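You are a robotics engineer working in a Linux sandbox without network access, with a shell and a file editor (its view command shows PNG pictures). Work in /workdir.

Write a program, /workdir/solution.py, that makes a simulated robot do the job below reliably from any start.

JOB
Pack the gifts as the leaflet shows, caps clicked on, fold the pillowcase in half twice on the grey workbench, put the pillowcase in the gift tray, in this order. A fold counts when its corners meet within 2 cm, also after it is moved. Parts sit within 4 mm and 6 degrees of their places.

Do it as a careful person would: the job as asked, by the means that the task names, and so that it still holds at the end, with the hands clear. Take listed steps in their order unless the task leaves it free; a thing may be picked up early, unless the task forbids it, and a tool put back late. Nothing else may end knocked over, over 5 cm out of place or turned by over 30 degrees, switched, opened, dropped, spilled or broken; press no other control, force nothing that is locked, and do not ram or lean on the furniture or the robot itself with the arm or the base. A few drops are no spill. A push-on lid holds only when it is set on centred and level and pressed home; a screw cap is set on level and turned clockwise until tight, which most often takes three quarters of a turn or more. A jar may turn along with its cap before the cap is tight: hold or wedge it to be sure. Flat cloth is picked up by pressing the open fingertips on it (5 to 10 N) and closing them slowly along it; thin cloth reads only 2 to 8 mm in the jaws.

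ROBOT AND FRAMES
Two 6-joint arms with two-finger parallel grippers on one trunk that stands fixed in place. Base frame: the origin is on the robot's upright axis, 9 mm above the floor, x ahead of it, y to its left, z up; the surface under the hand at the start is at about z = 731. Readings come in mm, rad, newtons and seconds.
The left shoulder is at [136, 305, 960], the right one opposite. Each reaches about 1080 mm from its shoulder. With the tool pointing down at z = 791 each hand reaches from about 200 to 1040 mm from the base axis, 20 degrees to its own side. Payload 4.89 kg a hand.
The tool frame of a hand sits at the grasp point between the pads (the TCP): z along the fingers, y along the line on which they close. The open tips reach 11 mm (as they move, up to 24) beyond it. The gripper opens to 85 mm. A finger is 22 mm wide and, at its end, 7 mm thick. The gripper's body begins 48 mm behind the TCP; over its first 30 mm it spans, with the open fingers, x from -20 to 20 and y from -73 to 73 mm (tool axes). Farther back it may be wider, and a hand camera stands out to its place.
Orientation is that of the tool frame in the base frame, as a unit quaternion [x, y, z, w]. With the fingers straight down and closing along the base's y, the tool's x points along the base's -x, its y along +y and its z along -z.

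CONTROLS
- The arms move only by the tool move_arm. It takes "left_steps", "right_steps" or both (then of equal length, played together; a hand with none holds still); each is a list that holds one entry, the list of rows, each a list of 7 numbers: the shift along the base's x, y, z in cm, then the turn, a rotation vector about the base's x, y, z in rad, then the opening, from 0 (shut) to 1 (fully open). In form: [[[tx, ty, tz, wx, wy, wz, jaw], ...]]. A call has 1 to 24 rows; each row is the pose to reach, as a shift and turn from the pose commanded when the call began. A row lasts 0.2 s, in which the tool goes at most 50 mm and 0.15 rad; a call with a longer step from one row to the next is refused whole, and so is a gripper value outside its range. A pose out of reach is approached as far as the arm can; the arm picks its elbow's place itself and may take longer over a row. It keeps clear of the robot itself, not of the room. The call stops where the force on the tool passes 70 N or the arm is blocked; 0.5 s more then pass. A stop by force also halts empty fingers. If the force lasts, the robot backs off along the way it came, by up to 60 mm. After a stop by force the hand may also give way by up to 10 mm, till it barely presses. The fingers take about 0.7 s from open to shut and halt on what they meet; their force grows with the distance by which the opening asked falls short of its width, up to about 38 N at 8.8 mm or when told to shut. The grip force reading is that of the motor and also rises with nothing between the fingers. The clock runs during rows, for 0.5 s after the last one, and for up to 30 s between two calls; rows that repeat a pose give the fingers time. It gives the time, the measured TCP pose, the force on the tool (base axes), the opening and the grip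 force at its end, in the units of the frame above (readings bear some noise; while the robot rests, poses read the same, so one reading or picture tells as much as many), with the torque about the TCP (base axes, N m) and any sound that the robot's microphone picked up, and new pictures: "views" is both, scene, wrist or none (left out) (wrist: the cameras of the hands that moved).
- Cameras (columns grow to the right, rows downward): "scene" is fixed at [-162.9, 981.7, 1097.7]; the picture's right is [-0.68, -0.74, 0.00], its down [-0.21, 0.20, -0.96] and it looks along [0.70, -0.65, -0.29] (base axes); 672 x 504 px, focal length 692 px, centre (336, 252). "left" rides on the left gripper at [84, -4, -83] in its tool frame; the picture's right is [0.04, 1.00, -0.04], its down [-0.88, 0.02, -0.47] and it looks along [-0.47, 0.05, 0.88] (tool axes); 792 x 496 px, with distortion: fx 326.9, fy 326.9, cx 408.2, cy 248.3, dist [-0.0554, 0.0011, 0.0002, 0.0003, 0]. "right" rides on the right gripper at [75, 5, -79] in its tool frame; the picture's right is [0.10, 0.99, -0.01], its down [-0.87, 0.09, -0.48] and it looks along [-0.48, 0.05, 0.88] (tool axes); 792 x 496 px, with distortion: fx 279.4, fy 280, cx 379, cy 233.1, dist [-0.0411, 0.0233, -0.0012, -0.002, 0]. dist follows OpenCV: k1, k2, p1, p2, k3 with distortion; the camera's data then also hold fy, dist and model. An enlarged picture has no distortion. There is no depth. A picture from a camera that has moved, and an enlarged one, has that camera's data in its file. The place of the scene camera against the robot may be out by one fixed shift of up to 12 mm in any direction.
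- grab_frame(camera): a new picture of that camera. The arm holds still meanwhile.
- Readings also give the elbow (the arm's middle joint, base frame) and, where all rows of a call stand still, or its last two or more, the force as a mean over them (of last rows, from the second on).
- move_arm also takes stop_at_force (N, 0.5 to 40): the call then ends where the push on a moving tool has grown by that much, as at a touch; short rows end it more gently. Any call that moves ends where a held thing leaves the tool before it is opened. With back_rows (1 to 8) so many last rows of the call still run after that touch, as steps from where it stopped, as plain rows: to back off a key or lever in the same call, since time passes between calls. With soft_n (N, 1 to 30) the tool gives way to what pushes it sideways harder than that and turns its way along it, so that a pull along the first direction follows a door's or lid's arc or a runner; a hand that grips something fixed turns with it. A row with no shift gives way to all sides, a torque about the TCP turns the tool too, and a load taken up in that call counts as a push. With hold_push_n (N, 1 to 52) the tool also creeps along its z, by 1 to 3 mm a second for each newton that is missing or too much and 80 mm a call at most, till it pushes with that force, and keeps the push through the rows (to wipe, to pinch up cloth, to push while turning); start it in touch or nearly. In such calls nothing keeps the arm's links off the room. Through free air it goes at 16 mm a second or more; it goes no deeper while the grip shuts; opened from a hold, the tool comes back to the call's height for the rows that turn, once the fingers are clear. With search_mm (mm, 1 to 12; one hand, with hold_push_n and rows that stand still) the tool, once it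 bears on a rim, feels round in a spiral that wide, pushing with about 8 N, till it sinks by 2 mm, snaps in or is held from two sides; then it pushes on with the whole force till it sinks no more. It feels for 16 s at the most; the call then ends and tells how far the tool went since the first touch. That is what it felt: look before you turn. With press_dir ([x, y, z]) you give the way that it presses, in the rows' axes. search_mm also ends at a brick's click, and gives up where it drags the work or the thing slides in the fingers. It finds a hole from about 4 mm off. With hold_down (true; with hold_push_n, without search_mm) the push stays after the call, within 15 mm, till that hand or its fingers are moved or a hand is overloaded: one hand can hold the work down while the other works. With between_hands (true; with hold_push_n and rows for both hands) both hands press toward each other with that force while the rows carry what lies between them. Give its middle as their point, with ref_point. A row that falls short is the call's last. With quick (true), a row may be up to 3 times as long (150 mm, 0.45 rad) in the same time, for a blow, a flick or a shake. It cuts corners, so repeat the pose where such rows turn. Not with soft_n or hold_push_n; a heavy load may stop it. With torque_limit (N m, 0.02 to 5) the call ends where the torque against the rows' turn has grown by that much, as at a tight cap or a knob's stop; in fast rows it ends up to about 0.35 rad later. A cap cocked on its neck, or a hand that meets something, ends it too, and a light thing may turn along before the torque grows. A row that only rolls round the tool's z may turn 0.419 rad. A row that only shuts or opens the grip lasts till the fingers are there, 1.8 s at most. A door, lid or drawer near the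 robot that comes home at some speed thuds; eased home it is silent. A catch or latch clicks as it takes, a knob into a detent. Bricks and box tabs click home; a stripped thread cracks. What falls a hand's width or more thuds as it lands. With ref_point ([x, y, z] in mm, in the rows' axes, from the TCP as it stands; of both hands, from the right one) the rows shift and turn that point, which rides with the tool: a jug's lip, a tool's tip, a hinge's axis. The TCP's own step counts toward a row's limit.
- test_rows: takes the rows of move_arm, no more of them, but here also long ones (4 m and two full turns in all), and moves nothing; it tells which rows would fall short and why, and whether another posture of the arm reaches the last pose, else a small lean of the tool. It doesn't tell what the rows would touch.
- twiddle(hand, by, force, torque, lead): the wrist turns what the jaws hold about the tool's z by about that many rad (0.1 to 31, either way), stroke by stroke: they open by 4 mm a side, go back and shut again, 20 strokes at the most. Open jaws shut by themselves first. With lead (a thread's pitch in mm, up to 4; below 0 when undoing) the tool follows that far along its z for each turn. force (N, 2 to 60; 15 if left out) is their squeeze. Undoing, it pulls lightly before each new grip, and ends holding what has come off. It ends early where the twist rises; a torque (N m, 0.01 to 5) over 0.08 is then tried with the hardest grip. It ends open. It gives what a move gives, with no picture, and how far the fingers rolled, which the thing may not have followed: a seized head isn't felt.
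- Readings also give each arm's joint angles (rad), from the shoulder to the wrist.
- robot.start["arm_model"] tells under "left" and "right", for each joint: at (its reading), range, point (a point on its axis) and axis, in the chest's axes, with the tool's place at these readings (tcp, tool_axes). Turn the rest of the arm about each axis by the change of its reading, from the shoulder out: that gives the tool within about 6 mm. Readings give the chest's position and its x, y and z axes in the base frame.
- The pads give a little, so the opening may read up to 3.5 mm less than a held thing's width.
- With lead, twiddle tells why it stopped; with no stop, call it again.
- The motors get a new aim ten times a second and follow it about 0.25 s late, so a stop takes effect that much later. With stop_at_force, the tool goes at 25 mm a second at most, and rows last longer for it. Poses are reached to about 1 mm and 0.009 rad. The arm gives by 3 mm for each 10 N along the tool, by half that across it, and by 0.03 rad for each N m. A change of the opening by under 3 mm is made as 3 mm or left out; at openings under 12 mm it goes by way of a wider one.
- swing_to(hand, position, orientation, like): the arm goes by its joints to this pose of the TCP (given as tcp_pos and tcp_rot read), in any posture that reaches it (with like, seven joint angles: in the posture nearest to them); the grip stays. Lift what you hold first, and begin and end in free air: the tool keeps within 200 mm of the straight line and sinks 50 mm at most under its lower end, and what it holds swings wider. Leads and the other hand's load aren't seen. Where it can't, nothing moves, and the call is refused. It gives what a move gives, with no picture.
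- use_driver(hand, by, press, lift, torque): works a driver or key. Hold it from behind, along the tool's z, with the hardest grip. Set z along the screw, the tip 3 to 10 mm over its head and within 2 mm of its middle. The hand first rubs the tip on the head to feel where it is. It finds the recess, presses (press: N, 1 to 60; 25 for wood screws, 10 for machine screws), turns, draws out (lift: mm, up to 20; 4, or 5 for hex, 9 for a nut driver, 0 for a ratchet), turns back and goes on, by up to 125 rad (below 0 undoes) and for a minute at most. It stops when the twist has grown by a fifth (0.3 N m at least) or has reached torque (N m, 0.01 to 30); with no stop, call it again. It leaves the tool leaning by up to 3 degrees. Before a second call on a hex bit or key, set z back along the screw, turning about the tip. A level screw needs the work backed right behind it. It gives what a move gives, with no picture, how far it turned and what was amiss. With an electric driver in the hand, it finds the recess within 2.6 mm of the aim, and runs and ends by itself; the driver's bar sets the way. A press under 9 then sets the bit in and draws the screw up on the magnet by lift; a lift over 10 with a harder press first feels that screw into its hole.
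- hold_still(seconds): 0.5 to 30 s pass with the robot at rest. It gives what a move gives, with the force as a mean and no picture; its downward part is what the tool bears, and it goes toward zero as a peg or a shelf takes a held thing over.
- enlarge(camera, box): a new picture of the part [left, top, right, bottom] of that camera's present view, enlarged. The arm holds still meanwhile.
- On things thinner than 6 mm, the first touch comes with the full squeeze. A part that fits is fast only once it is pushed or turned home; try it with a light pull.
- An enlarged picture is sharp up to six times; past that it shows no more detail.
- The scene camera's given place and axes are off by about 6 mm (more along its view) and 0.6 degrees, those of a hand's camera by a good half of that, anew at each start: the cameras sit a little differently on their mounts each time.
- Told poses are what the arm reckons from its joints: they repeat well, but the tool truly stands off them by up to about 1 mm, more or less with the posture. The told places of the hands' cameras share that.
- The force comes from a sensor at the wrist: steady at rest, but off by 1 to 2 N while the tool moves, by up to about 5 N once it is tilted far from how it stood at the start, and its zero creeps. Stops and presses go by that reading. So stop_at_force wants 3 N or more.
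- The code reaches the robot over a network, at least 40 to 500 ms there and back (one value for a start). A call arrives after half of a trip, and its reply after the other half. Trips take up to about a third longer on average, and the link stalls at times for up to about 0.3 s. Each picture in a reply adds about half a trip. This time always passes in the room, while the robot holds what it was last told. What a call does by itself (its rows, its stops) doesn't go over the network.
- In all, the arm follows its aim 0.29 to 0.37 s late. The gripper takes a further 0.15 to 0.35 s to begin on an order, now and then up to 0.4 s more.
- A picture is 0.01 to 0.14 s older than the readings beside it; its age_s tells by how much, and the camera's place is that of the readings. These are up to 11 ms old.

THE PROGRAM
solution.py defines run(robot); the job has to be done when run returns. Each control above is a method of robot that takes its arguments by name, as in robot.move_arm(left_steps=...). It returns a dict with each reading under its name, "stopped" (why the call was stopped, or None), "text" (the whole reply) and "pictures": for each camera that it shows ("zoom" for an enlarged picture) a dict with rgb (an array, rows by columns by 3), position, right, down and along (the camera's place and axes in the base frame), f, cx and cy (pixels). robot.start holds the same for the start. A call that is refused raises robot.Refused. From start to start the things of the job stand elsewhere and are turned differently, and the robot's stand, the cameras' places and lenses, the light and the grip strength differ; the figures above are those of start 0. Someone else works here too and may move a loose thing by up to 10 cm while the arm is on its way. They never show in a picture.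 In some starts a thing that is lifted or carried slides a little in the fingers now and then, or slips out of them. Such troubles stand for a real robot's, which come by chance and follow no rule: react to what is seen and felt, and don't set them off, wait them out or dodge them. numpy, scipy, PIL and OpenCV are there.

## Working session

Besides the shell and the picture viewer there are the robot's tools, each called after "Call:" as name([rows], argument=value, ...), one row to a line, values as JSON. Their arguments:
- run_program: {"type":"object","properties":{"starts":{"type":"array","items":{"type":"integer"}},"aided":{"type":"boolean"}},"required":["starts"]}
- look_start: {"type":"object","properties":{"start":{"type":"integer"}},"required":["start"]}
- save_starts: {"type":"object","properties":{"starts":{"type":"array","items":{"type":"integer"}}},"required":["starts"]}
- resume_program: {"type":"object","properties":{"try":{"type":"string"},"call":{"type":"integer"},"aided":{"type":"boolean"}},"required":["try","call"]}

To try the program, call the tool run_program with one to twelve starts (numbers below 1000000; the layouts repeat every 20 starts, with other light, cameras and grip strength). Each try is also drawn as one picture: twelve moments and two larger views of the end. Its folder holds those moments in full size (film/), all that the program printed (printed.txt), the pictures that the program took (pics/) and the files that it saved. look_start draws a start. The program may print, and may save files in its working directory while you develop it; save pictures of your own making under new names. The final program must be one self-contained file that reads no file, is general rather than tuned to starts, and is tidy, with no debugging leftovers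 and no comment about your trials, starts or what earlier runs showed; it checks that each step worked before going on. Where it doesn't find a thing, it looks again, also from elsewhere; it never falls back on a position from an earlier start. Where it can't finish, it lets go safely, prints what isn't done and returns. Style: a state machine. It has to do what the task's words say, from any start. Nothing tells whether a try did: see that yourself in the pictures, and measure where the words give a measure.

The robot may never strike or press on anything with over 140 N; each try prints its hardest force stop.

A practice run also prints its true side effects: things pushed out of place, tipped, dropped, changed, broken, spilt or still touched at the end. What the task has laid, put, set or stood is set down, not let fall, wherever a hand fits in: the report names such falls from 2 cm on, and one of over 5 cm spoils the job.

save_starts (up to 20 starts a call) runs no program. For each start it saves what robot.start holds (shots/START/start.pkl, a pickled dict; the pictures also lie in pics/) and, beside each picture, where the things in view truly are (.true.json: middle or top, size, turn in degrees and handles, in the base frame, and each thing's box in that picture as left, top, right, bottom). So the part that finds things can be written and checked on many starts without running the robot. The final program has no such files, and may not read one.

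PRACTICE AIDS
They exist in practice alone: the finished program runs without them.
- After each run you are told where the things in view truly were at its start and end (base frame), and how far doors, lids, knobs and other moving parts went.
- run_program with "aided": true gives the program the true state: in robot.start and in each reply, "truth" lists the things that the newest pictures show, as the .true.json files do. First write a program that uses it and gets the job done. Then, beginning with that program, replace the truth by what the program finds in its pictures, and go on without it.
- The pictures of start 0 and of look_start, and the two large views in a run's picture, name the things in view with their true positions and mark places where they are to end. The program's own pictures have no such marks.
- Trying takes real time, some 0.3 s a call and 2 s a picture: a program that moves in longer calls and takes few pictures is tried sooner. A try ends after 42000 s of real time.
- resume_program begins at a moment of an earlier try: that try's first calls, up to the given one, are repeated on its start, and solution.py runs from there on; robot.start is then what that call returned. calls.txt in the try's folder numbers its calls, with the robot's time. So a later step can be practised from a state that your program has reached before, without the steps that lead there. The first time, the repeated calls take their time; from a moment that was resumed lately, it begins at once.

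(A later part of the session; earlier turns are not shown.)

```bash
cd /workdir && ls && cat build.sh && cat dev/h_k2.py && cat dev/h_lab.py && cat cl.sh
```

```text
build.sh
cl.sh
dev
exp
last.sh
mont.py
pics
runs
shots
solution.py
src
start0
sum.py
tr.sh
v
#!/bin/bash
# usage: build.sh harness...
cd /workdir; rm -rf /tmp/ticket; mkdir -p /tmp/ticket; chmod 777 /tmp/ticket; fs=""; for h in "$@"; do fs="$fs dev/$h.py"; done
cat src/[a-z]_*.py $fs > solution.py; python3 -m pyflakes solution.py 2>/dev/null | grep -v "unable to detect" | head; python3 -c "import ast;ast.parse(open('solution.py').read())"
def true_tray(s):
    tr=s.spy.truth['gift tray_top']; ta=np.radians(tr['yaw']); ta=s.a+wrap(4*(ta-s.a))/4; sc=tr['size'][1]/247
    return Tray(at_height(tr['top'],s.zt)+heading(ta)*39*sc,ta,sc)
def peek(s,tag):
    s.shot(tag,['right']); s.rep(tag)
def square(s,kind,d,w,block):
    rig,zt,t=s.rig,s.zt,s.t; C=at_height(s.spy.corners().mean(0),zt); yaw=t-np.pi/4; inw=heading(yaw); rot=pointing_down(yaw)
    def st(depth,jaw,up=8): return Step(C+inw*depth+UP*(tip_reach(jaw)+up),rot,jaw)
    if block:
        O=C+heading(t)*140+heading(t-np.pi/2)*187
        rig.travel({'right':st(-20,85,150)},zt+100)
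        rig.travel({'left':Step(O+inw*2+UP*(tip_reach(35)+4),pointing_down(yaw+np.pi),35)},zt+100)
    if kind=='sq':
        rig.travel({'right':st(d,85)},zt+70)
        rig.play({'right':[st(d,85)]*4+[st(d,85)._replace(jaw=j) for j in np.linspace(85,w,5)[1:]]+[st(d,85)._replace(jaw=w)]*2},hold_push_n=3)
        rig.shift(['right'],UP*0,85)
    else:
        d0=w/2-11-18; rig.travel({'right':st(d0,w)},zt+70)
        rig.play({'right':[st(d0,w)]*4+[st(k,w) for k in np.linspace(d0,d0+18+d,7)[1:]]+[st(d0,w)]},hold_push_n=3)
    rig.travel({'right':st(10,85,130)},zt+70)
    if block: rig.shift(['left'],UP*150)
    s.shot(kind,['right']); s.rep(kind+'(%d)'%level_distance(s.spy.corners().mean(0),C)); reframe(s)
def reframe(s):
    H=np.array(s.spy.truth['pillowcase']['corners']); a=[bearing(H[k]-H[k-1]) for k in range(4)]
    s.t+=np.mean([wrap(4*(b-s.t))/4 for b in a])
def face_carry(s,edge,along,over=45,tilt=.9):
    rig,zt,t,a=s.rig,s.zt,s.t,s.a; C=at_height(s.spy.corners().mean(0),zt); T,V=heading(t),heading(t+np.pi/2)
    p,n={'spine':(C+T*146-V*along,t),'open':(C+T*along,t+np.pi/2),'crease':(C+T*along-V*194,t-np.pi/2)}[edge]
    M=C+T*65-V*95; N=a+np.pi; turn=wrap(N-n); R=Rotation.from_rotvec(UP*turn)
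    e=s.c0+heading(N)*221; e=e+heading(a+np.pi/2)*np.clip(-e[1]+20,-120,100); goal=e+heading(N)*over
    yaw=t-np.pi/2 if edge!='crease' else t-np.pi
    st=Step(M+UP*(tip_reach(70)+22),pointing_down(yaw),70); en=Step(goal+R.apply(st.pos-p),R*st.rot,70)
    rig.travel({'left':Step(np.array([380,540,zt+300.]),pointing_down(0),85)},zt+200)
    rig.travel({'right':st},zt+100); rig.play({'right':[st]*7},hold_push_n=3); z=rig.aim['right'].pos[2]
    rig.play({'right':[en._replace(pos=at_height(en.pos,z))]},stride=15,hold_push_n=3); rig.shift(['right'],UP*150); s.t+=turn; peek(s,'slid')
    P=Pinch({'right':(0,1)}); out=heading(N)
    fr=[(e+out*40+UP*110,N,70,tilt),(e+out*85+UP*50,N,70,tilt),(e+out*70-UP*15,N,70,tilt),(e-out*12-UP*5,N,70,tilt)]
    log('CL m%d'%min(rig.spare_reach('right',P.poses(*f)['right']) for f in fr))
    rig.travel(P.poses(*fr[0]),zt+130); rig.play(P.paths(fr[1:3]),stride=20); rig.play(P.paths(fr[3:]),stride=8,stop_at_force=8)
    rig.play(P.paths([(e+out*(-12+18*k)+UP*(-5+15*k),N,70*(1-k),tilt) for k in (.2,.4,.6,.8,1,1)]))
    s.spy.scene_zoom(e,150); s.rep('grip%.1f'%rig.opening('right'))
    tr=true_tray(s); sc=tr.scale; dep=over-6
    if edge=='spine': E=Line(tr.point(-39,0,TRAY_FLOOR)+heading(tr.angle)*(102-along)+heading(tr.angle+np.pi/2)*(107*sc-15-146+dep),tr.angle-np.pi/2); H,run=190,70
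    else: E=Line(tr.point(INSERT_FRONT,0,TRAY_FLOOR)-heading(tr.angle)*(203-dep)+heading(tr.angle+np.pi/2)*(along-73)*(1 if edge=='open' else -1),tr.angle+np.pi); H,run=230,100
    beg=E.point-heading(E.angle)*run+UP*H; top=e+UP*H-out*run; tn=wrap(E.angle-N)
    rig.play(P.paths([(top+(beg-top)*k,N+tn*k,0,tilt) for k in np.linspace(0,1,5)]),stride=25); s.t+=tn
    s.spy.scene_zoom(beg-UP*80,190); s.rep('hang')
    low=E.point+UP*16
    rig.play(P.paths([(beg-UP*50+(low-beg+UP*50)*k,E.angle,0,tilt+(.4-tilt)*k**2) for k in np.linspace(0,.8,13)]))
    rig.play(P.paths([(beg-UP*50+(low-beg+UP*50)*k,E.angle,0,tilt+(.4-tilt)*k**2) for k in np.linspace(.85,1,4)]),stride=6,stop_at_force=10); peek(s,'down')
    o=heading(E.angle)
    rig.play(P.paths([(low+UP*6,E.angle,25,.4)]*3+[(low+UP*25+o*12,E.angle,25,.4),(low+UP*45+o*35,E.angle,25,.4),(low+UP*200-o*40,E.angle,85,0)]),stride=25)
    peek(s,'tray'); s.spy.scene_zoom(E.point,160)
def run(robot):
    s=Lab(robot); rig=s.rig; i=ticket()
    off=[-2,1,-5.5][i%3]
    sq=[('sq',14,30,0),('sq',14,15,0),('sq',14,25,1),('vp',30,45,0),('vp',15,45,1),('sq',22,45,0)][i//2]
    gr=[('spine',100),('open',55),('open',85),('crease',75)][i%4]
    log('CL',off,*sq,*gr)
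    try:
        s.c0=at_height(s.spy.corners().mean(0),s.spy.truth['grey workbench_top']['top'][2])
        s.fold1(False); s.fold2(off,pics=False); s.rep('f2'); reframe(s)
        for k in range(2): square(s,*sq)
        face_carry(s,*gr)
    except Exception as e: log('CL EXC',repr(e)[:150],traceback.extract_tb(e.__traceback__)[1].lineno)
    finally: s.save()

import pickle,traceback,os
def ticket():
    for k in range(99):
        try: os.mkdir('/tmp/ticket/%d'%k); return k
        except FileExistsError: pass
class Lab(Packing):
    def __init__(s,robot):
        s.spy=Spy(robot); super().__init__(s.spy); s.D=[]; s.tag='survey'; view=s.eyes.view
        def keep(hand,p):
            m=s.rig.measured(hand); q=dict(p); q['jpg']=cv2.imencode('.jpg',q.pop('rgb'),[1,97,cv2.IMWRITE_JPEG_SAMPLING_FACTOR,cv2.IMWRITE_JPEG_SAMPLING_FACTOR_444])[1]
            s.D.append(dict(tag=s.tag,n=s.spy.n,hand=hand,pic=q,tcp=m.pos,rot=m.rot.as_quat(),jaw=m.jaw,truth=dict(s.spy.truth),zoom=p.get('dist') is None,tray=s.tray and tuple(s.tray),t=getattr(s,'t',None)))
            return view(hand,p)
        s.eyes.view=keep
    def spot_parts(s,*a): pass
    def save(s): pickle.dump(dict(D=s.D,truth=s.spy.truth,cams={h:(c.mount,c.cast) for h,c in s.eyes.cameras.items()}),open('pack.pkl','wb'))
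    def shot(s,tag,hands=HANDS):
        s.tag=tag; return [s.eyes.look(h) for h in hands]
    def uv(s):
        C=s.spy.corners(); return (C-C[3])@np.array([-heading(s.t),heading(s.t+np.pi/2),UP]).T
    def gap(s):
        C=s.spy.corners(); return np.linalg.norm(C[:,None]-C[None],axis=2).max()
    def rep(s,tag):
        T=s.spy.truth['pillowcase']; Q=s.uv()
        log('CL',tag,' '.join('%d,%d'%(round(q[0]),round(q[1])) for q in Q[:3]),'z%d'%round(np.ptp(Q[:,2])),'h%d'%round(T['top_z']-s.zt),'a%d'%round(100*T['lies_open']),'G%d'%round(s.gap()))
    def fold1(s,pics=True):
        spy,rig=s.spy,s.rig
        s.zt=zt=spy.truth['grey workbench_top']['top'][2]; C=spy.corners(); c=at_height(C.mean(0),zt); s.a=bearing(C[2]+C[3]-C[0]-C[1])
        plan,m=first_fold_plan(rig,c,s.a,403,302)
        rig.travel({h:Step(np.array([380.0,540.0 if h=='left' else -540.0,zt+300]),pointing_down(0),85) for h in HANDS},zt+250)
        if pics: rig.travel(plan.pinch.poses(c+UP*220,plan.start.angle,85),zt+250); s.shot('flat')
        rig.travel(plan.pinch.poses(c+UP*100,plan.start.angle,48),zt+100)
        if pics: s.shot('flatlow')
        gather(rig,plan.pinch,plan.start,48,8,1); drape_cloth(rig,plan); s.shot('strip0',['right'])
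    def strip_line(s,off):
        C=s.spy.corners(); A,B=(C[0]+C[3])/2,(C[1]+C[2])/2
        if A[0]>B[0]: A,B=B,A
        s.t=bearing(A-B); return at_height((A+B)/2,s.zt)+heading(s.t)*off,s.t
    def fold2(s,off,F=14,n=4,a0=23,b0=152,w=75,pics=True):
        rig,zt=s.rig,s.zt; mid,t=s.strip_line(off)
        plan=second_fold_plan(mid,t,206.5); P=Pinch({'right':(-a0,1),'left':(-b0,-1)}); plan=plan._replace(pinch=P)
        if pics: rig.travel(P.poses(mid+UP*170,t,85),zt+100); s.shot('strip')
        rig.travel(P.poses(mid+UP*100,t,w),zt+100)
        gather(rig,P,plan.start,w,F,n)
        rig.play(P.paths([(mid+UP*55,t)]),stride=15); s.shot('pleat',HANDS if pics else ['right'])
        C=s.spy.corners()-mid; v=heading(t+np.pi/2); L=(C[0]+C[3]-C[1]-C[2])@v/2; D=C.sum(0)@heading(t)/2
        log('CL pleat L%.0f D%.0f j%.0f/%.0f'%(L,D,*[rig.opening(h) for h in P.hands]))
        rig.play(P.paths(hang_frames(plan.start,plan.end,plan.drape)),stride=25)
        rig.play(P.paths(lay_frames(plan.end,plan.drape)),stride=25)
        rig.play(P.paths(leave_frames(plan.end,plan.drape,28,25,LOOK_HEIGHT)))
        s.shot('folded0',['right'])
        rig.travel({'left':Step(np.array([380,540,zt+300.]),pointing_down(0),85)},zt+200)
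    def see(s,tag,yaw=None,pitch=.35,dist=230):
        c=s.spy.corners().mean(0); s.tag=tag
        s.rig.travel({'right':viewpoint(c,s.t+np.pi/2 if yaw is None else yaw,pitch,dist)},s.zt+60)
        s.eyes.closeup('right',c,45); tag in('out','diag') or s.rep(tag)
    def touch(s,p,yaw,by,F,back=0):
        rig=s.rig; st=Step(p+UP*(TIP+8),pointing_down(yaw),0.)
        rig.travel({'right':st},p[2]+TIP+50); n=max(2,int(np.linalg.norm(by)/4))
        rig.play({'right':[st]*4+[st._replace(pos=st.pos+by*k/n) for k in range(1,n+1)]},hold_push_n=F)
        rig.shift(['right'],UP*40,stride=15)
    def correct(s,prim,level,yaw):
        Q=s.uv()[:,:2]; C=s.spy.corners(); ax=np.array([-heading(s.t),heading(s.t+np.pi/2)]); o=at_height(C[3],level)
        k=int(np.ptp(Q[:,1])>np.ptp(Q[:,0])); half=(7,11)[k]; i=Q[:,k].argmax()
        if prim=='fence':
            p=np.zeros(2); p[k]=Q[i,k]+half+5; p[1-k]=Q[i,1-k]-(8,4)[k]
            s.touch(o+p@ax,yaw,-ax[k]*(5+np.ptp(Q[:,k])),4)
        else:
            p=np.zeros(2); p[k]=max(Q[i,k]-8,Q[i,k]-np.ptp(Q[:,k])/2)+half; p[1-k]=Q[i,1-k]-(6,3)[k]
            s.touch(o+p@ax,yaw,(Q[Q[:,k].argmin()]-Q[i])@ax*.8,4)
        return prim+'uv'[k]
#!/bin/bash
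cd /workdir; for d in runs/$1_start*; do echo "${d##*start}: $(grep -h '^CL' $d/log.txt | sed 's/^CL //' | tr '\n' '|')"; done
```

```bash
cd /workdir && cat src/a_core.py && cat src/e_cloth.py && cat dev/h_base.py
```

```text
"""Packs a gift tray, folds a pillowcase twice and lays it in the tray.

Lengths are in mm, angles in rad and forces in N; places are in the robot's base frame.
"""
import itertools
from collections import namedtuple
from enum import Enum, auto
from functools import cached_property

import cv2
import numpy as np
from scipy import ndimage
from scipy.optimize import least_squares
from scipy.spatial import cKDTree
from scipy.spatial.transform import Rotation

HANDS = ("left", "right")
UP = np.array([0.0, 0.0, 1.0])
FULL_OPEN = 85.0
TIP = 24.0                  # how far the shut fingertips reach beyond the TCP
ROW_SHIFT, ROW_TURN, CALL_ROWS = 46.0, 0.14, 24


class Trouble(Exception):
    """A step did not work."""


class Slipped(Trouble):
    """What was held has left the fingers."""


# ---------------------------------------------------------------- geometry

def unit(v):
    return np.asarray(v, float) / np.linalg.norm(v)


def heading(angle):
    """The level unit vector at this angle from the base's x axis."""
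    return np.array([np.cos(angle), np.sin(angle), 0.0])


def bearing(v):
    return float(np.arctan2(v[1], v[0]))


def wrap(angle):
    return (angle + np.pi) % (2 * np.pi) - np.pi


def at_height(point, z):
    return np.array([point[0], point[1], z], float)


def level_distance(a, b):
    return float(np.hypot(a[0] - b[0], a[1] - b[1]))


def pointing_down(yaw, pitch=0.0):
    """Fingers down, the hand camera looking along `yaw`; `pitch` swings the fingertips that way."""
    return Rotation.from_euler("ZY", [yaw, np.pi - pitch])


def tip_reach(opening):
    """How far the fingertips reach beyond the TCP at this opening."""
    link = 57.15
    return TIP - link + np.sqrt(link ** 2 - (opening / 2 - 6) ** 2)


def capsule_gap(first, second):
    """The least distance between two sets of capsules, each (starts, ends, radii)."""
    (a0, a1, ra), (b0, b1, rb) = first, second
    points = (a0[:, None] + np.linspace(0, 1, 12)[:, None] * (a1 - a0)[:, None])[:, :, None]
    along = b1 - b0
    share = np.clip(((points - b0) * along).sum(-1) / np.maximum((along ** 2).sum(-1), 1e-9), 0, 1)
    distance = np.linalg.norm(points - b0 - share[..., None] * along, axis=-1)
    return float((distance.min(1) - ra[:, None] - rb).min())


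def capsules(items):
    return tuple(np.array(column, float) for column in zip(*items))


# ---------------------------------------------------------------- arms

Posture = namedtuple("Posture", "spare roll links")
Step = namedtuple("Step", "pos rot jaw")
TOOL = Step(np.zeros(3), Rotation.identity(), 0.0)


class Arm:
    """Elbow-up inverse kinematics, to tell beforehand what can be reached and how near the arms come."""

    def __init__(self, model, chest):
        points, axes = np.array(model["point"]) + chest, np.array(model["axis"])
        normal = axes[1]

        def in_plane(v):
            return np.linalg.norm(v - (v @ normal) * normal)

        self.base = points[0]
        self.offsets = [(points[k] - points[0]) @ normal for k in (1, 3, 5)]
        self.upper, self.fore = in_plane(points[3] - points[1]), in_plane(points[4] - points[3])
        self.wrist = abs((points[6] - points[5]) @ axes[5])
        self.hand = abs((np.array(model["tcp"]) + chest - points[5]) @ axes[6])
        self.roll_limit = model["range"][6][1]

    def posture(self, pos, rot):
        """The posture for a TCP pose, with the reach that it leaves spare; None if there is none."""
        x, y, z = rot.as_matrix().T
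        wrist = pos - self.hand * z
        radius = level_distance(wrist, self.base)
        if radius < abs(self.offsets[2]) + 60:
            return None
        swing = bearing(wrist - self.base) - np.arcsin(self.offsets[2] / radius)
        out, normal = heading(swing), heading(swing + np.pi / 2)
        if abs(z @ normal) > 0.96:
            return None
        last = unit(np.cross(z, normal))
        knuckle = wrist - self.wrist * last
        far, high = (knuckle - self.base) @ out, (knuckle - self.base)[2]
        span = np.hypot(far, high)
        roll = np.arctan2(np.cross(-last, x) @ z, -last @ x)
        spare = min(self.upper + self.fore - span, far - 140, 300 * (self.roll_limit - abs(roll)))
        if spare < 0:
            return None
        rise = np.arctan2(high, far) + np.arccos((span ** 2 + self.upper ** 2 - self.fore ** 2) / (2 * span * self.upper))
        elbow = self.base + self.upper * (np.cos(rise) * out + np.sin(rise) * UP)
        upper, fore, tool = (offset * normal for offset in self.offsets)
        side = unit(tool)
        links = [(self.base + upper, elbow + upper, 62), (elbow + upper + side * 10, elbow + fore, 62),
                 (elbow + fore, knuckle - tool + fore, 45), (knuckle - tool + fore - side * 15, knuckle + side * 15, 45),
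                 (knuckle, wrist, 42), (wrist - z * 15, wrist + z * 150, 42),
                 (pos - z * 55 - y * 45, pos - z * 55 + y * 45, 25), (pos - z * 110 + x * 30, pos - z * 90 + x * 88, 25)]
        return Posture(spare, roll, capsules(links))


def between(start, end, count):
    """`count` even steps from one pose to another, all with the opening of the latter."""
    turn = (end.rot * start.rot.inv()).as_rotvec()
    return [Step(start.pos + (end.pos - start.pos) * s, Rotation.from_rotvec(turn * s) * start.rot, end.jaw)
            for s in np.arange(1, count + 1) / count]


class Rig:
    """The robot's controls, in terms of absolute poses."""

    def __init__(self, robot):
        self.robot = robot
        self.reading = robot.start
        chest = np.array(robot.start["chest position"])
        self.arms = {hand: Arm(robot.start["arm_model"][hand], chest) for hand in HANDS}
        self.aim = {hand: self.measured(hand)._replace(jaw=min(self.opening(hand), FULL_OPEN)) for hand in HANDS}
        self.unsure = set()         # hands whose commanded pose has been moved by a touch
        self.sounds = []

    def measured(self, hand):
        return Step(np.array(self.reading[hand + "_tcp_pos"]), Rotation.from_quat(self.reading[hand + "_tcp_rot"]),
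                    self.opening(hand))

    def opening(self, hand):
        return self.reading[hand + "_opening"]

    def force(self, hand):
        return np.array(self.reading[hand + "_contact_force"])

    def spare_reach(self, hand, pose):
        posture = self.arms[hand].posture(pose.pos, pose.rot)
        return posture.spare if posture else -100.0

    def arm_gap(self, poses):
        postures = [self.arms[hand].posture(pose.pos, pose.rot) for hand, pose in poses.items()]
        return capsule_gap(*(posture.links for posture in postures)) if len(postures) == 2 and all(postures) else np.inf

    def margin(self, poses, gap=5.0):
        """The least of the spare reach at these poses and of what the arms have to spare beyond a gap between them."""
        return min(*(self.spare_reach(hand, pose) for hand, pose in poses.items()), self.arm_gap(poses) - gap)

    def rows(self, paths, stride):
        """Splits the waypoints of the hands into rows that are played together."""
        rows = {hand: [] for hand in paths}
        last = {hand: self.aim[hand] for hand in paths}
        for goals in zip(*paths.values()):
            goals = dict(zip(paths, goals))
            count = max(max(np.linalg.norm(goal.pos - last[hand].pos) / stride,
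                            (goal.rot * last[hand].rot.inv()).magnitude() / ROW_TURN) for hand, goal in goals.items())
            for hand in paths:
                rows[hand] += between(last[hand], goals[hand], max(1, int(np.ceil(count - 0.03))))
            last = goals
        return rows

    def play(self, paths, stride=ROW_SHIFT, **options):
        """Moves the hands through their waypoints; tells whether a touch that was asked for ended the move."""
        feeling = "stop_at_force" in options or "search_mm" in options
        while all(paths.values()):
            rows = self.rows(paths, stride)
            part = {hand: steps[:CALL_ROWS] for hand, steps in rows.items()}
            paths = {hand: steps[CALL_ROWS:] for hand, steps in rows.items()}
            arguments = {hand + "_steps": [[self.row(hand, step) for step in steps]] for hand, steps in part.items()}
            try:
                self.reading = self.robot.move_arm(**arguments, **options)
            except self.robot.Refused as refusal:
                raise Trouble(f"a move was refused ({refusal})") from refusal
            stopped = self.reading["stopped"]
            self.sounds.append(str(self.reading.get("heard")))
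            for hand, steps in part.items():
                self.note_aim(hand, steps[-1], bool(stopped) or "hold_push_n" in options or "soft_n" in options)
            if stopped and "left the tool" in stopped:
                raise Slipped("what was held slipped out of the fingers")
            if stopped and ("blocked" in stopped or not feeling):
                raise Trouble(stopped)
            if stopped:
                return True
        return False

    def row(self, hand, step):
        start = self.aim[hand]
        return [*((step.pos - start.pos) / 10).tolist(), *(step.rot * start.rot.inv()).as_rotvec().tolist(),
                float(np.clip(step.jaw / FULL_OPEN, 0, 1))]

    def note_aim(self, hand, step, touched):
        """After a touch the commanded pose is only known again once the hand has moved off freely."""
        measured = self.measured(hand)._replace(jaw=step.jaw)
        adrift = touched or hand in self.unsure or np.linalg.norm(measured.pos - step.pos) > 3
        if touched:
            self.unsure.add(hand)
        elif np.linalg.norm(measured.pos - self.aim[hand].pos) > 10:
            self.unsure.discard(hand)
        self.aim[hand] = measured if adrift else step

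    def move(self, hand, pos=None, rot=None, jaw=None, **options):
        """A straight move of one hand; what is left out stays as it is."""
        goal = Step(*(now if new is None else new for now, new in zip(self.aim[hand], (pos, rot, jaw))))
        return self.play({hand: [goal]}, **options)

    def shift(self, hands, by, jaw=None, **options):
        paths = {hand: [Step(self.aim[hand].pos + by, self.aim[hand].rot, self.aim[hand].jaw if jaw is None else jaw)]
                 for hand in hands}
        return self.play(paths, **options)

    def sweep(self, hand, start, goal, count=8):
        """Waypoints from one pose to another that turn the way round that the wrist's range allows."""
        def yaw_and_lean(rot):
            z = rot.apply(UP)
            lean = np.cross(-UP, z)
            lean *= np.arccos(np.clip(-z[2], -1, 1)) / max(np.linalg.norm(lean), 1e-9)
            return bearing((Rotation.from_rotvec(-lean) * rot).apply([-1, 0, 0])), lean

        arm = self.arms[hand]
        (yaw, lean), (end_yaw, end_lean) = yaw_and_lean(start.rot), yaw_and_lean(goal.rot)
        turn = wrap(end_yaw - yaw)
        before, after = arm.posture(start.pos, start.rot), arm.posture(goal.pos, goal.rot)
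        if before and after:
            needed = before.roll - after.roll + wrap(bearing(goal.pos - arm.base) - bearing(start.pos - arm.base))
            turn = needed + wrap(turn - needed)
        return [Step(start.pos + (goal.pos - start.pos) * s,
                     Rotation.from_rotvec(lean + (end_lean - lean) * s) * pointing_down(yaw + turn * s), goal.jaw)
                for s in np.arange(1, count + 1) / count]

    def travel(self, goals, height, stride=ROW_SHIFT):
        """Takes the hands to their goals, crossing over at `height` at least."""
        paths = {}
        for hand, goal in goals.items():
            start = self.aim[hand]
            risen = start._replace(pos=at_height(start.pos, max(start.pos[2], height)))
            above = goal._replace(pos=at_height(goal.pos, max(goal.pos[2], height)))
            paths[hand] = [risen, *self.sweep(hand, risen, above, 4), above, goal, goal]
        for steps in list(zip(*paths.values()))[1:]:
            if self.arm_gap({**self.aim, **dict(zip(paths, steps))}) < min(self.arm_gap(self.aim), 0) - 5:
                raise Trouble("one arm is in the way of the other")
        self.play(paths, stride)


# ---------------------------------------------------------------- cloth handling

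Line = namedtuple("Line", "point angle")       # where a pinch lies, and the direction in which its jaws close
Drape = namedtuple("Drape", "hang touch run hang_tilt tilt")


class Pinch:
    """One or two hands side by side on a pleat; `places` gives each hand's offset along the pleat and its camera's side."""

    def __init__(self, places):
        self.places = places
        self.hands = list(places)

    def poses(self, point, angle, jaw=0.0, tilt=0.0):
        """The hands' poses with the shut fingertips on the line; `tilt` leans the wrists along `angle`."""
        along = heading(angle + np.pi / 2)
        poses = {}
        for hand, (offset, camera_side) in self.places.items():
            rot = Rotation.from_rotvec(along * tilt) * pointing_down(angle - camera_side * np.pi / 2)
            poses[hand] = Step(point + along * offset - rot.apply(UP * TIP), rot, jaw)
        return poses

    def paths(self, frames):
        poses = [self.poses(*frame) for frame in frames]
        return {hand: [pose[hand] for pose in poses] for hand in self.hands}


def hang_frames(start, end, drape):
    """Lifts a pleat till the cloth hangs free and takes it to where the laying begins."""
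    top = start.point + UP * drape.hang
    begin = end.point - heading(end.angle) * drape.run + UP * drape.hang
    turn = wrap(end.angle - start.angle)
    return [(top + (begin - top) * s, start.angle + turn * s, 0.0, drape.hang_tilt * s) for s in np.linspace(0, 1, 5)]


def lay_frames(end, drape, count=16):
    """Lowers hanging cloth on a slant, so that it trails flat behind the pleat."""
    begin = end.point - heading(end.angle) * drape.run + UP * drape.touch
    low = end.point + UP * 13
    return [(begin + (low - begin) * s, end.angle, 0.0, drape.hang_tilt + (drape.tilt - drape.hang_tilt) * s)
            for s in np.linspace(0, 1, count + 1)]


def leave_frames(end, drape, jaw, back, height):
    """Opens the jaws and draws them off the pleat."""
    loose = end.point + UP * 18
    away = heading(end.angle) * back + UP * 10
    frames = [(loose + away * s, end.angle, jaw, drape.tilt) for s in (0, 0, 0, 1 / 3, 2 / 3, 1)]
    return frames + [(loose + away + UP * 40, end.angle, jaw, drape.tilt), (end.point + UP * height, end.angle, jaw, 0.0)]


EDGE_INSET = 21.0               # from a side edge to the pinches of the first fold
OPEN_INSET, CREASE_INSET = 35.0, 32.0       # the same for the second fold
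SPINE_GRIP = 80.0               # from the open edge to where one hand takes the twice folded cloth
LOOK_HEIGHT = 170.0
FoldPlan = namedtuple("FoldPlan", "pinch start end drape")


def plan_frames(plan):
    return (hang_frames(plan.start, plan.end, plan.drape)[::2] + lay_frames(plan.end, plan.drape, 2)[1:]
            + leave_frames(plan.end, plan.drape, 30, 25, LOOK_HEIGHT)[-2:])


def plan_margin(rig, plan, floor):
    """The least margin along a plan; it gives up early once that is under `floor`."""
    least = np.inf
    for frame in reversed(plan_frames(plan)):
        least = min(least, rig.margin(plan.pinch.poses(*frame)))
        if least < floor:
            break
    return least


def second_fold_plan(middle, angle, depth):
    """Halves a strip whose open edge has this middle and direction; the crease lies `depth` to the left."""
    pinch = Pinch({"right": (-OPEN_INSET, 1), "left": (CREASE_INSET - depth, -1)})
    return FoldPlan(pinch, Line(middle, angle), Line(middle + heading(angle) * 60, angle), Drape(150, 150, 210, 0.5, 0.5))


def spine_pinch():
    return Pinch({"right": (-SPINE_GRIP, 1)})


def first_fold_plan(rig, centre, angle, length, width):
    """Chooses how far to turn and shift the cloth while it hangs, so that both arms can work on both folds."""
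    ahead, left = heading(angle), heading(angle + np.pi / 2)
    depth, span = length / 2, width / 2 - EDGE_INSET
    pinch = Pinch({"left": (-span, -1), "right": (span, 1)})
    best, best_score = None, -np.inf
    for run, hang_tilt, back, turn in itertools.product((1.25, 1.1), (0.5, 0.65, 0.8), (20, 0, 35),
                                                        np.radians([66, 58, 74, 50])):
        end_angle = angle + np.pi - turn
        crease, side = heading(end_angle), heading(end_angle + np.pi / 2)
        middle = centre - ahead * back - left * 25
        overhang = back + abs(crease @ ahead) * depth / 2 + abs(side @ ahead) * width / 2 - length / 2 - 5
        cost = max(overhang, 0) + (hang_tilt - 0.5) * 20 + (1.25 - run) * 40
        plan = FoldPlan(pinch, Line(centre, angle + np.pi), Line(middle + crease * depth / 2, end_angle),
                        Drape(depth + 4, depth + 4, depth * run, hang_tilt, 0.5))
        margin = 30.0
        for stage in (plan, second_fold_plan(middle - crease * depth / 2, end_angle + np.pi / 2, depth)):
            if margin - cost > best_score:
                margin = min(margin, plan_margin(rig, stage, best_score + cost))
        if margin - cost > best_score:
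            best, best_score, best_margin = plan, margin - cost, margin
    return best, best_margin


def gather(rig, pinch, line, opening, push, rows, drag=0.0):
    """Presses the open fingertips on the cloth and closes them along it, the hands moving on by `drag`."""
    start = pinch.poses(line.point + UP * (tip_reach(opening) - TIP + 12), line.angle, opening)
    rig.play({hand: [step] for hand, step in start.items()}, stride=25)
    shares = np.arange(1, rows + 1) / rows
    rig.play({hand: [step] * 5 + [Step(step.pos + heading(line.angle) * drag * s, step.rot, opening * (1 - s)) for s in shares]
              for hand, step in start.items()}, hold_push_n=push)
    rig.shift(pinch.hands, UP * (4 + 0.4 * push))


def drape_cloth(rig, plan):
    """Lifts the pinched cloth, lays it down where the plan ends and lets go."""
    rig.play(plan.pinch.paths(hang_frames(plan.start, plan.end, plan.drape)), stride=25)
    if min(rig.opening(hand) for hand in plan.pinch.hands) < 1:
        raise Slipped("the pillowcase is not in the fingers")
    rig.play(plan.pinch.paths(lay_frames(plan.end, plan.drape)), stride=25)
    rig.play(plan.pinch.paths(leave_frames(plan.end, plan.drape, 28, 25, LOOK_HEIGHT)))


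def spread(rig, pinch, line, opening, push, drag=0.0):
    """Presses a pinched pleat down and flattens it by opening the fingertips on the cloth."""
    hand, = pinch.hands
    rig.play({hand: [rig.aim[hand]] * 6}, hold_push_n=push)
    start = rig.aim[hand]
    rig.play({hand: [Step(start.pos + UP * (tip_reach(opening * s) - TIP) + heading(line.angle) * drag * s, start.rot, opening * s)
                     for s in np.linspace(0.2, 1, 12)]})
    rig.shift(pinch.hands, UP * 40)


# ---- dev harness
import time
np.set_printoptions(precision=1, suppress=True, linewidth=170)
def log(*a):
    open('log.txt','a').write(' '.join(str(x) for x in a)+'\n')
class Spy:
    """wraps the robot: logs every call and keeps the truth"""
    def __init__(s,robot):
        s._r=robot; s.start=robot.start; s.Refused=robot.Refused; s.truth={}; s.n=0; s.t0=time.time(); s._take(robot.start); s.sc=robot.start['pictures'].get('scene')
    def _take(s,r):
        for t in r.get('truth') or []: s.truth[t['name']+('_top' if 'top' in t else '')]=t
    def __getattr__(s,name):
        f=getattr(s._r,name)
        def call(**kw):
            r=f(**kw); s.n+=1; s._take(r)
            hs=[h for h in HANDS if h+'_steps' in kw or kw.get('hand')==h] or (HANDS if name=='hold_still' else [])
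            if 'left_tcp_pos' in r:
                opt={k:v for k,v in kw.items() if not k.endswith('_steps')}
                extra={k:v for k,v in r.items() if not k.startswith(('left','right','chest','stopped')) and k not in('text','pictures','truth','time_s','stopped','arm_model')}
                log(f"  [{s.n}] t={r['time_s']} real={time.time()-s.t0:.0f}",opt or '',*[f"{h[0]}:{r[h+'_tcp_pos']} F{r[h+'_contact_force']} T{r[h+'_wrist_torque']} o{r[h+'_opening']} g{r[h+'_gripper_force']}" for h in hs],(r['stopped'] or '')[11:90],extra or '')
            return r
        return call
    def scene_zoom(s,p,half):
        if s.sc is None: s.sc=s.grab_frame(camera='scene')['pictures']['scene']
        c=s.sc; d=np.array(p)-c['position']; z=d@c['along']
        u=c['cx']+c['f']*(d@c['right'])/z; v=c['cy']+c['f']*(d@c['down'])/z; k=half*c['f']/z
        return s.enlarge(camera='scene',box=[int(b) for b in (max(0,u-k),max(0,v-k*.75),min(671,u+k),min(503,v+k*.75))])
    def corners(s): return np.array(s.truth['pillowcase']['own_corners'])
    def rep(s,tag,o,angle,at=None,half=160,cam=None):
        if cam: s.grab_frame(camera=cam)
        else: s.scene_zoom(o if at is None else at,half)
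        t=heading(angle); C=s.corners(); v=np.cross(UP,t); T=s.truth['pillowcase']
        D=np.linalg.norm(C[:,None]-C[None],axis=2)
        log('CL',tag,' '.join('(%d %d %d)'%(round((c-o)@t),round((c-o)@v),round(c[2]-o[2])) for c in C),'top',round(T['top_z']-o[2]),'open',T['lies_open'],'d03 %d d12 %d max %d'%(D[0,3],D[1,2],D.max()))
```

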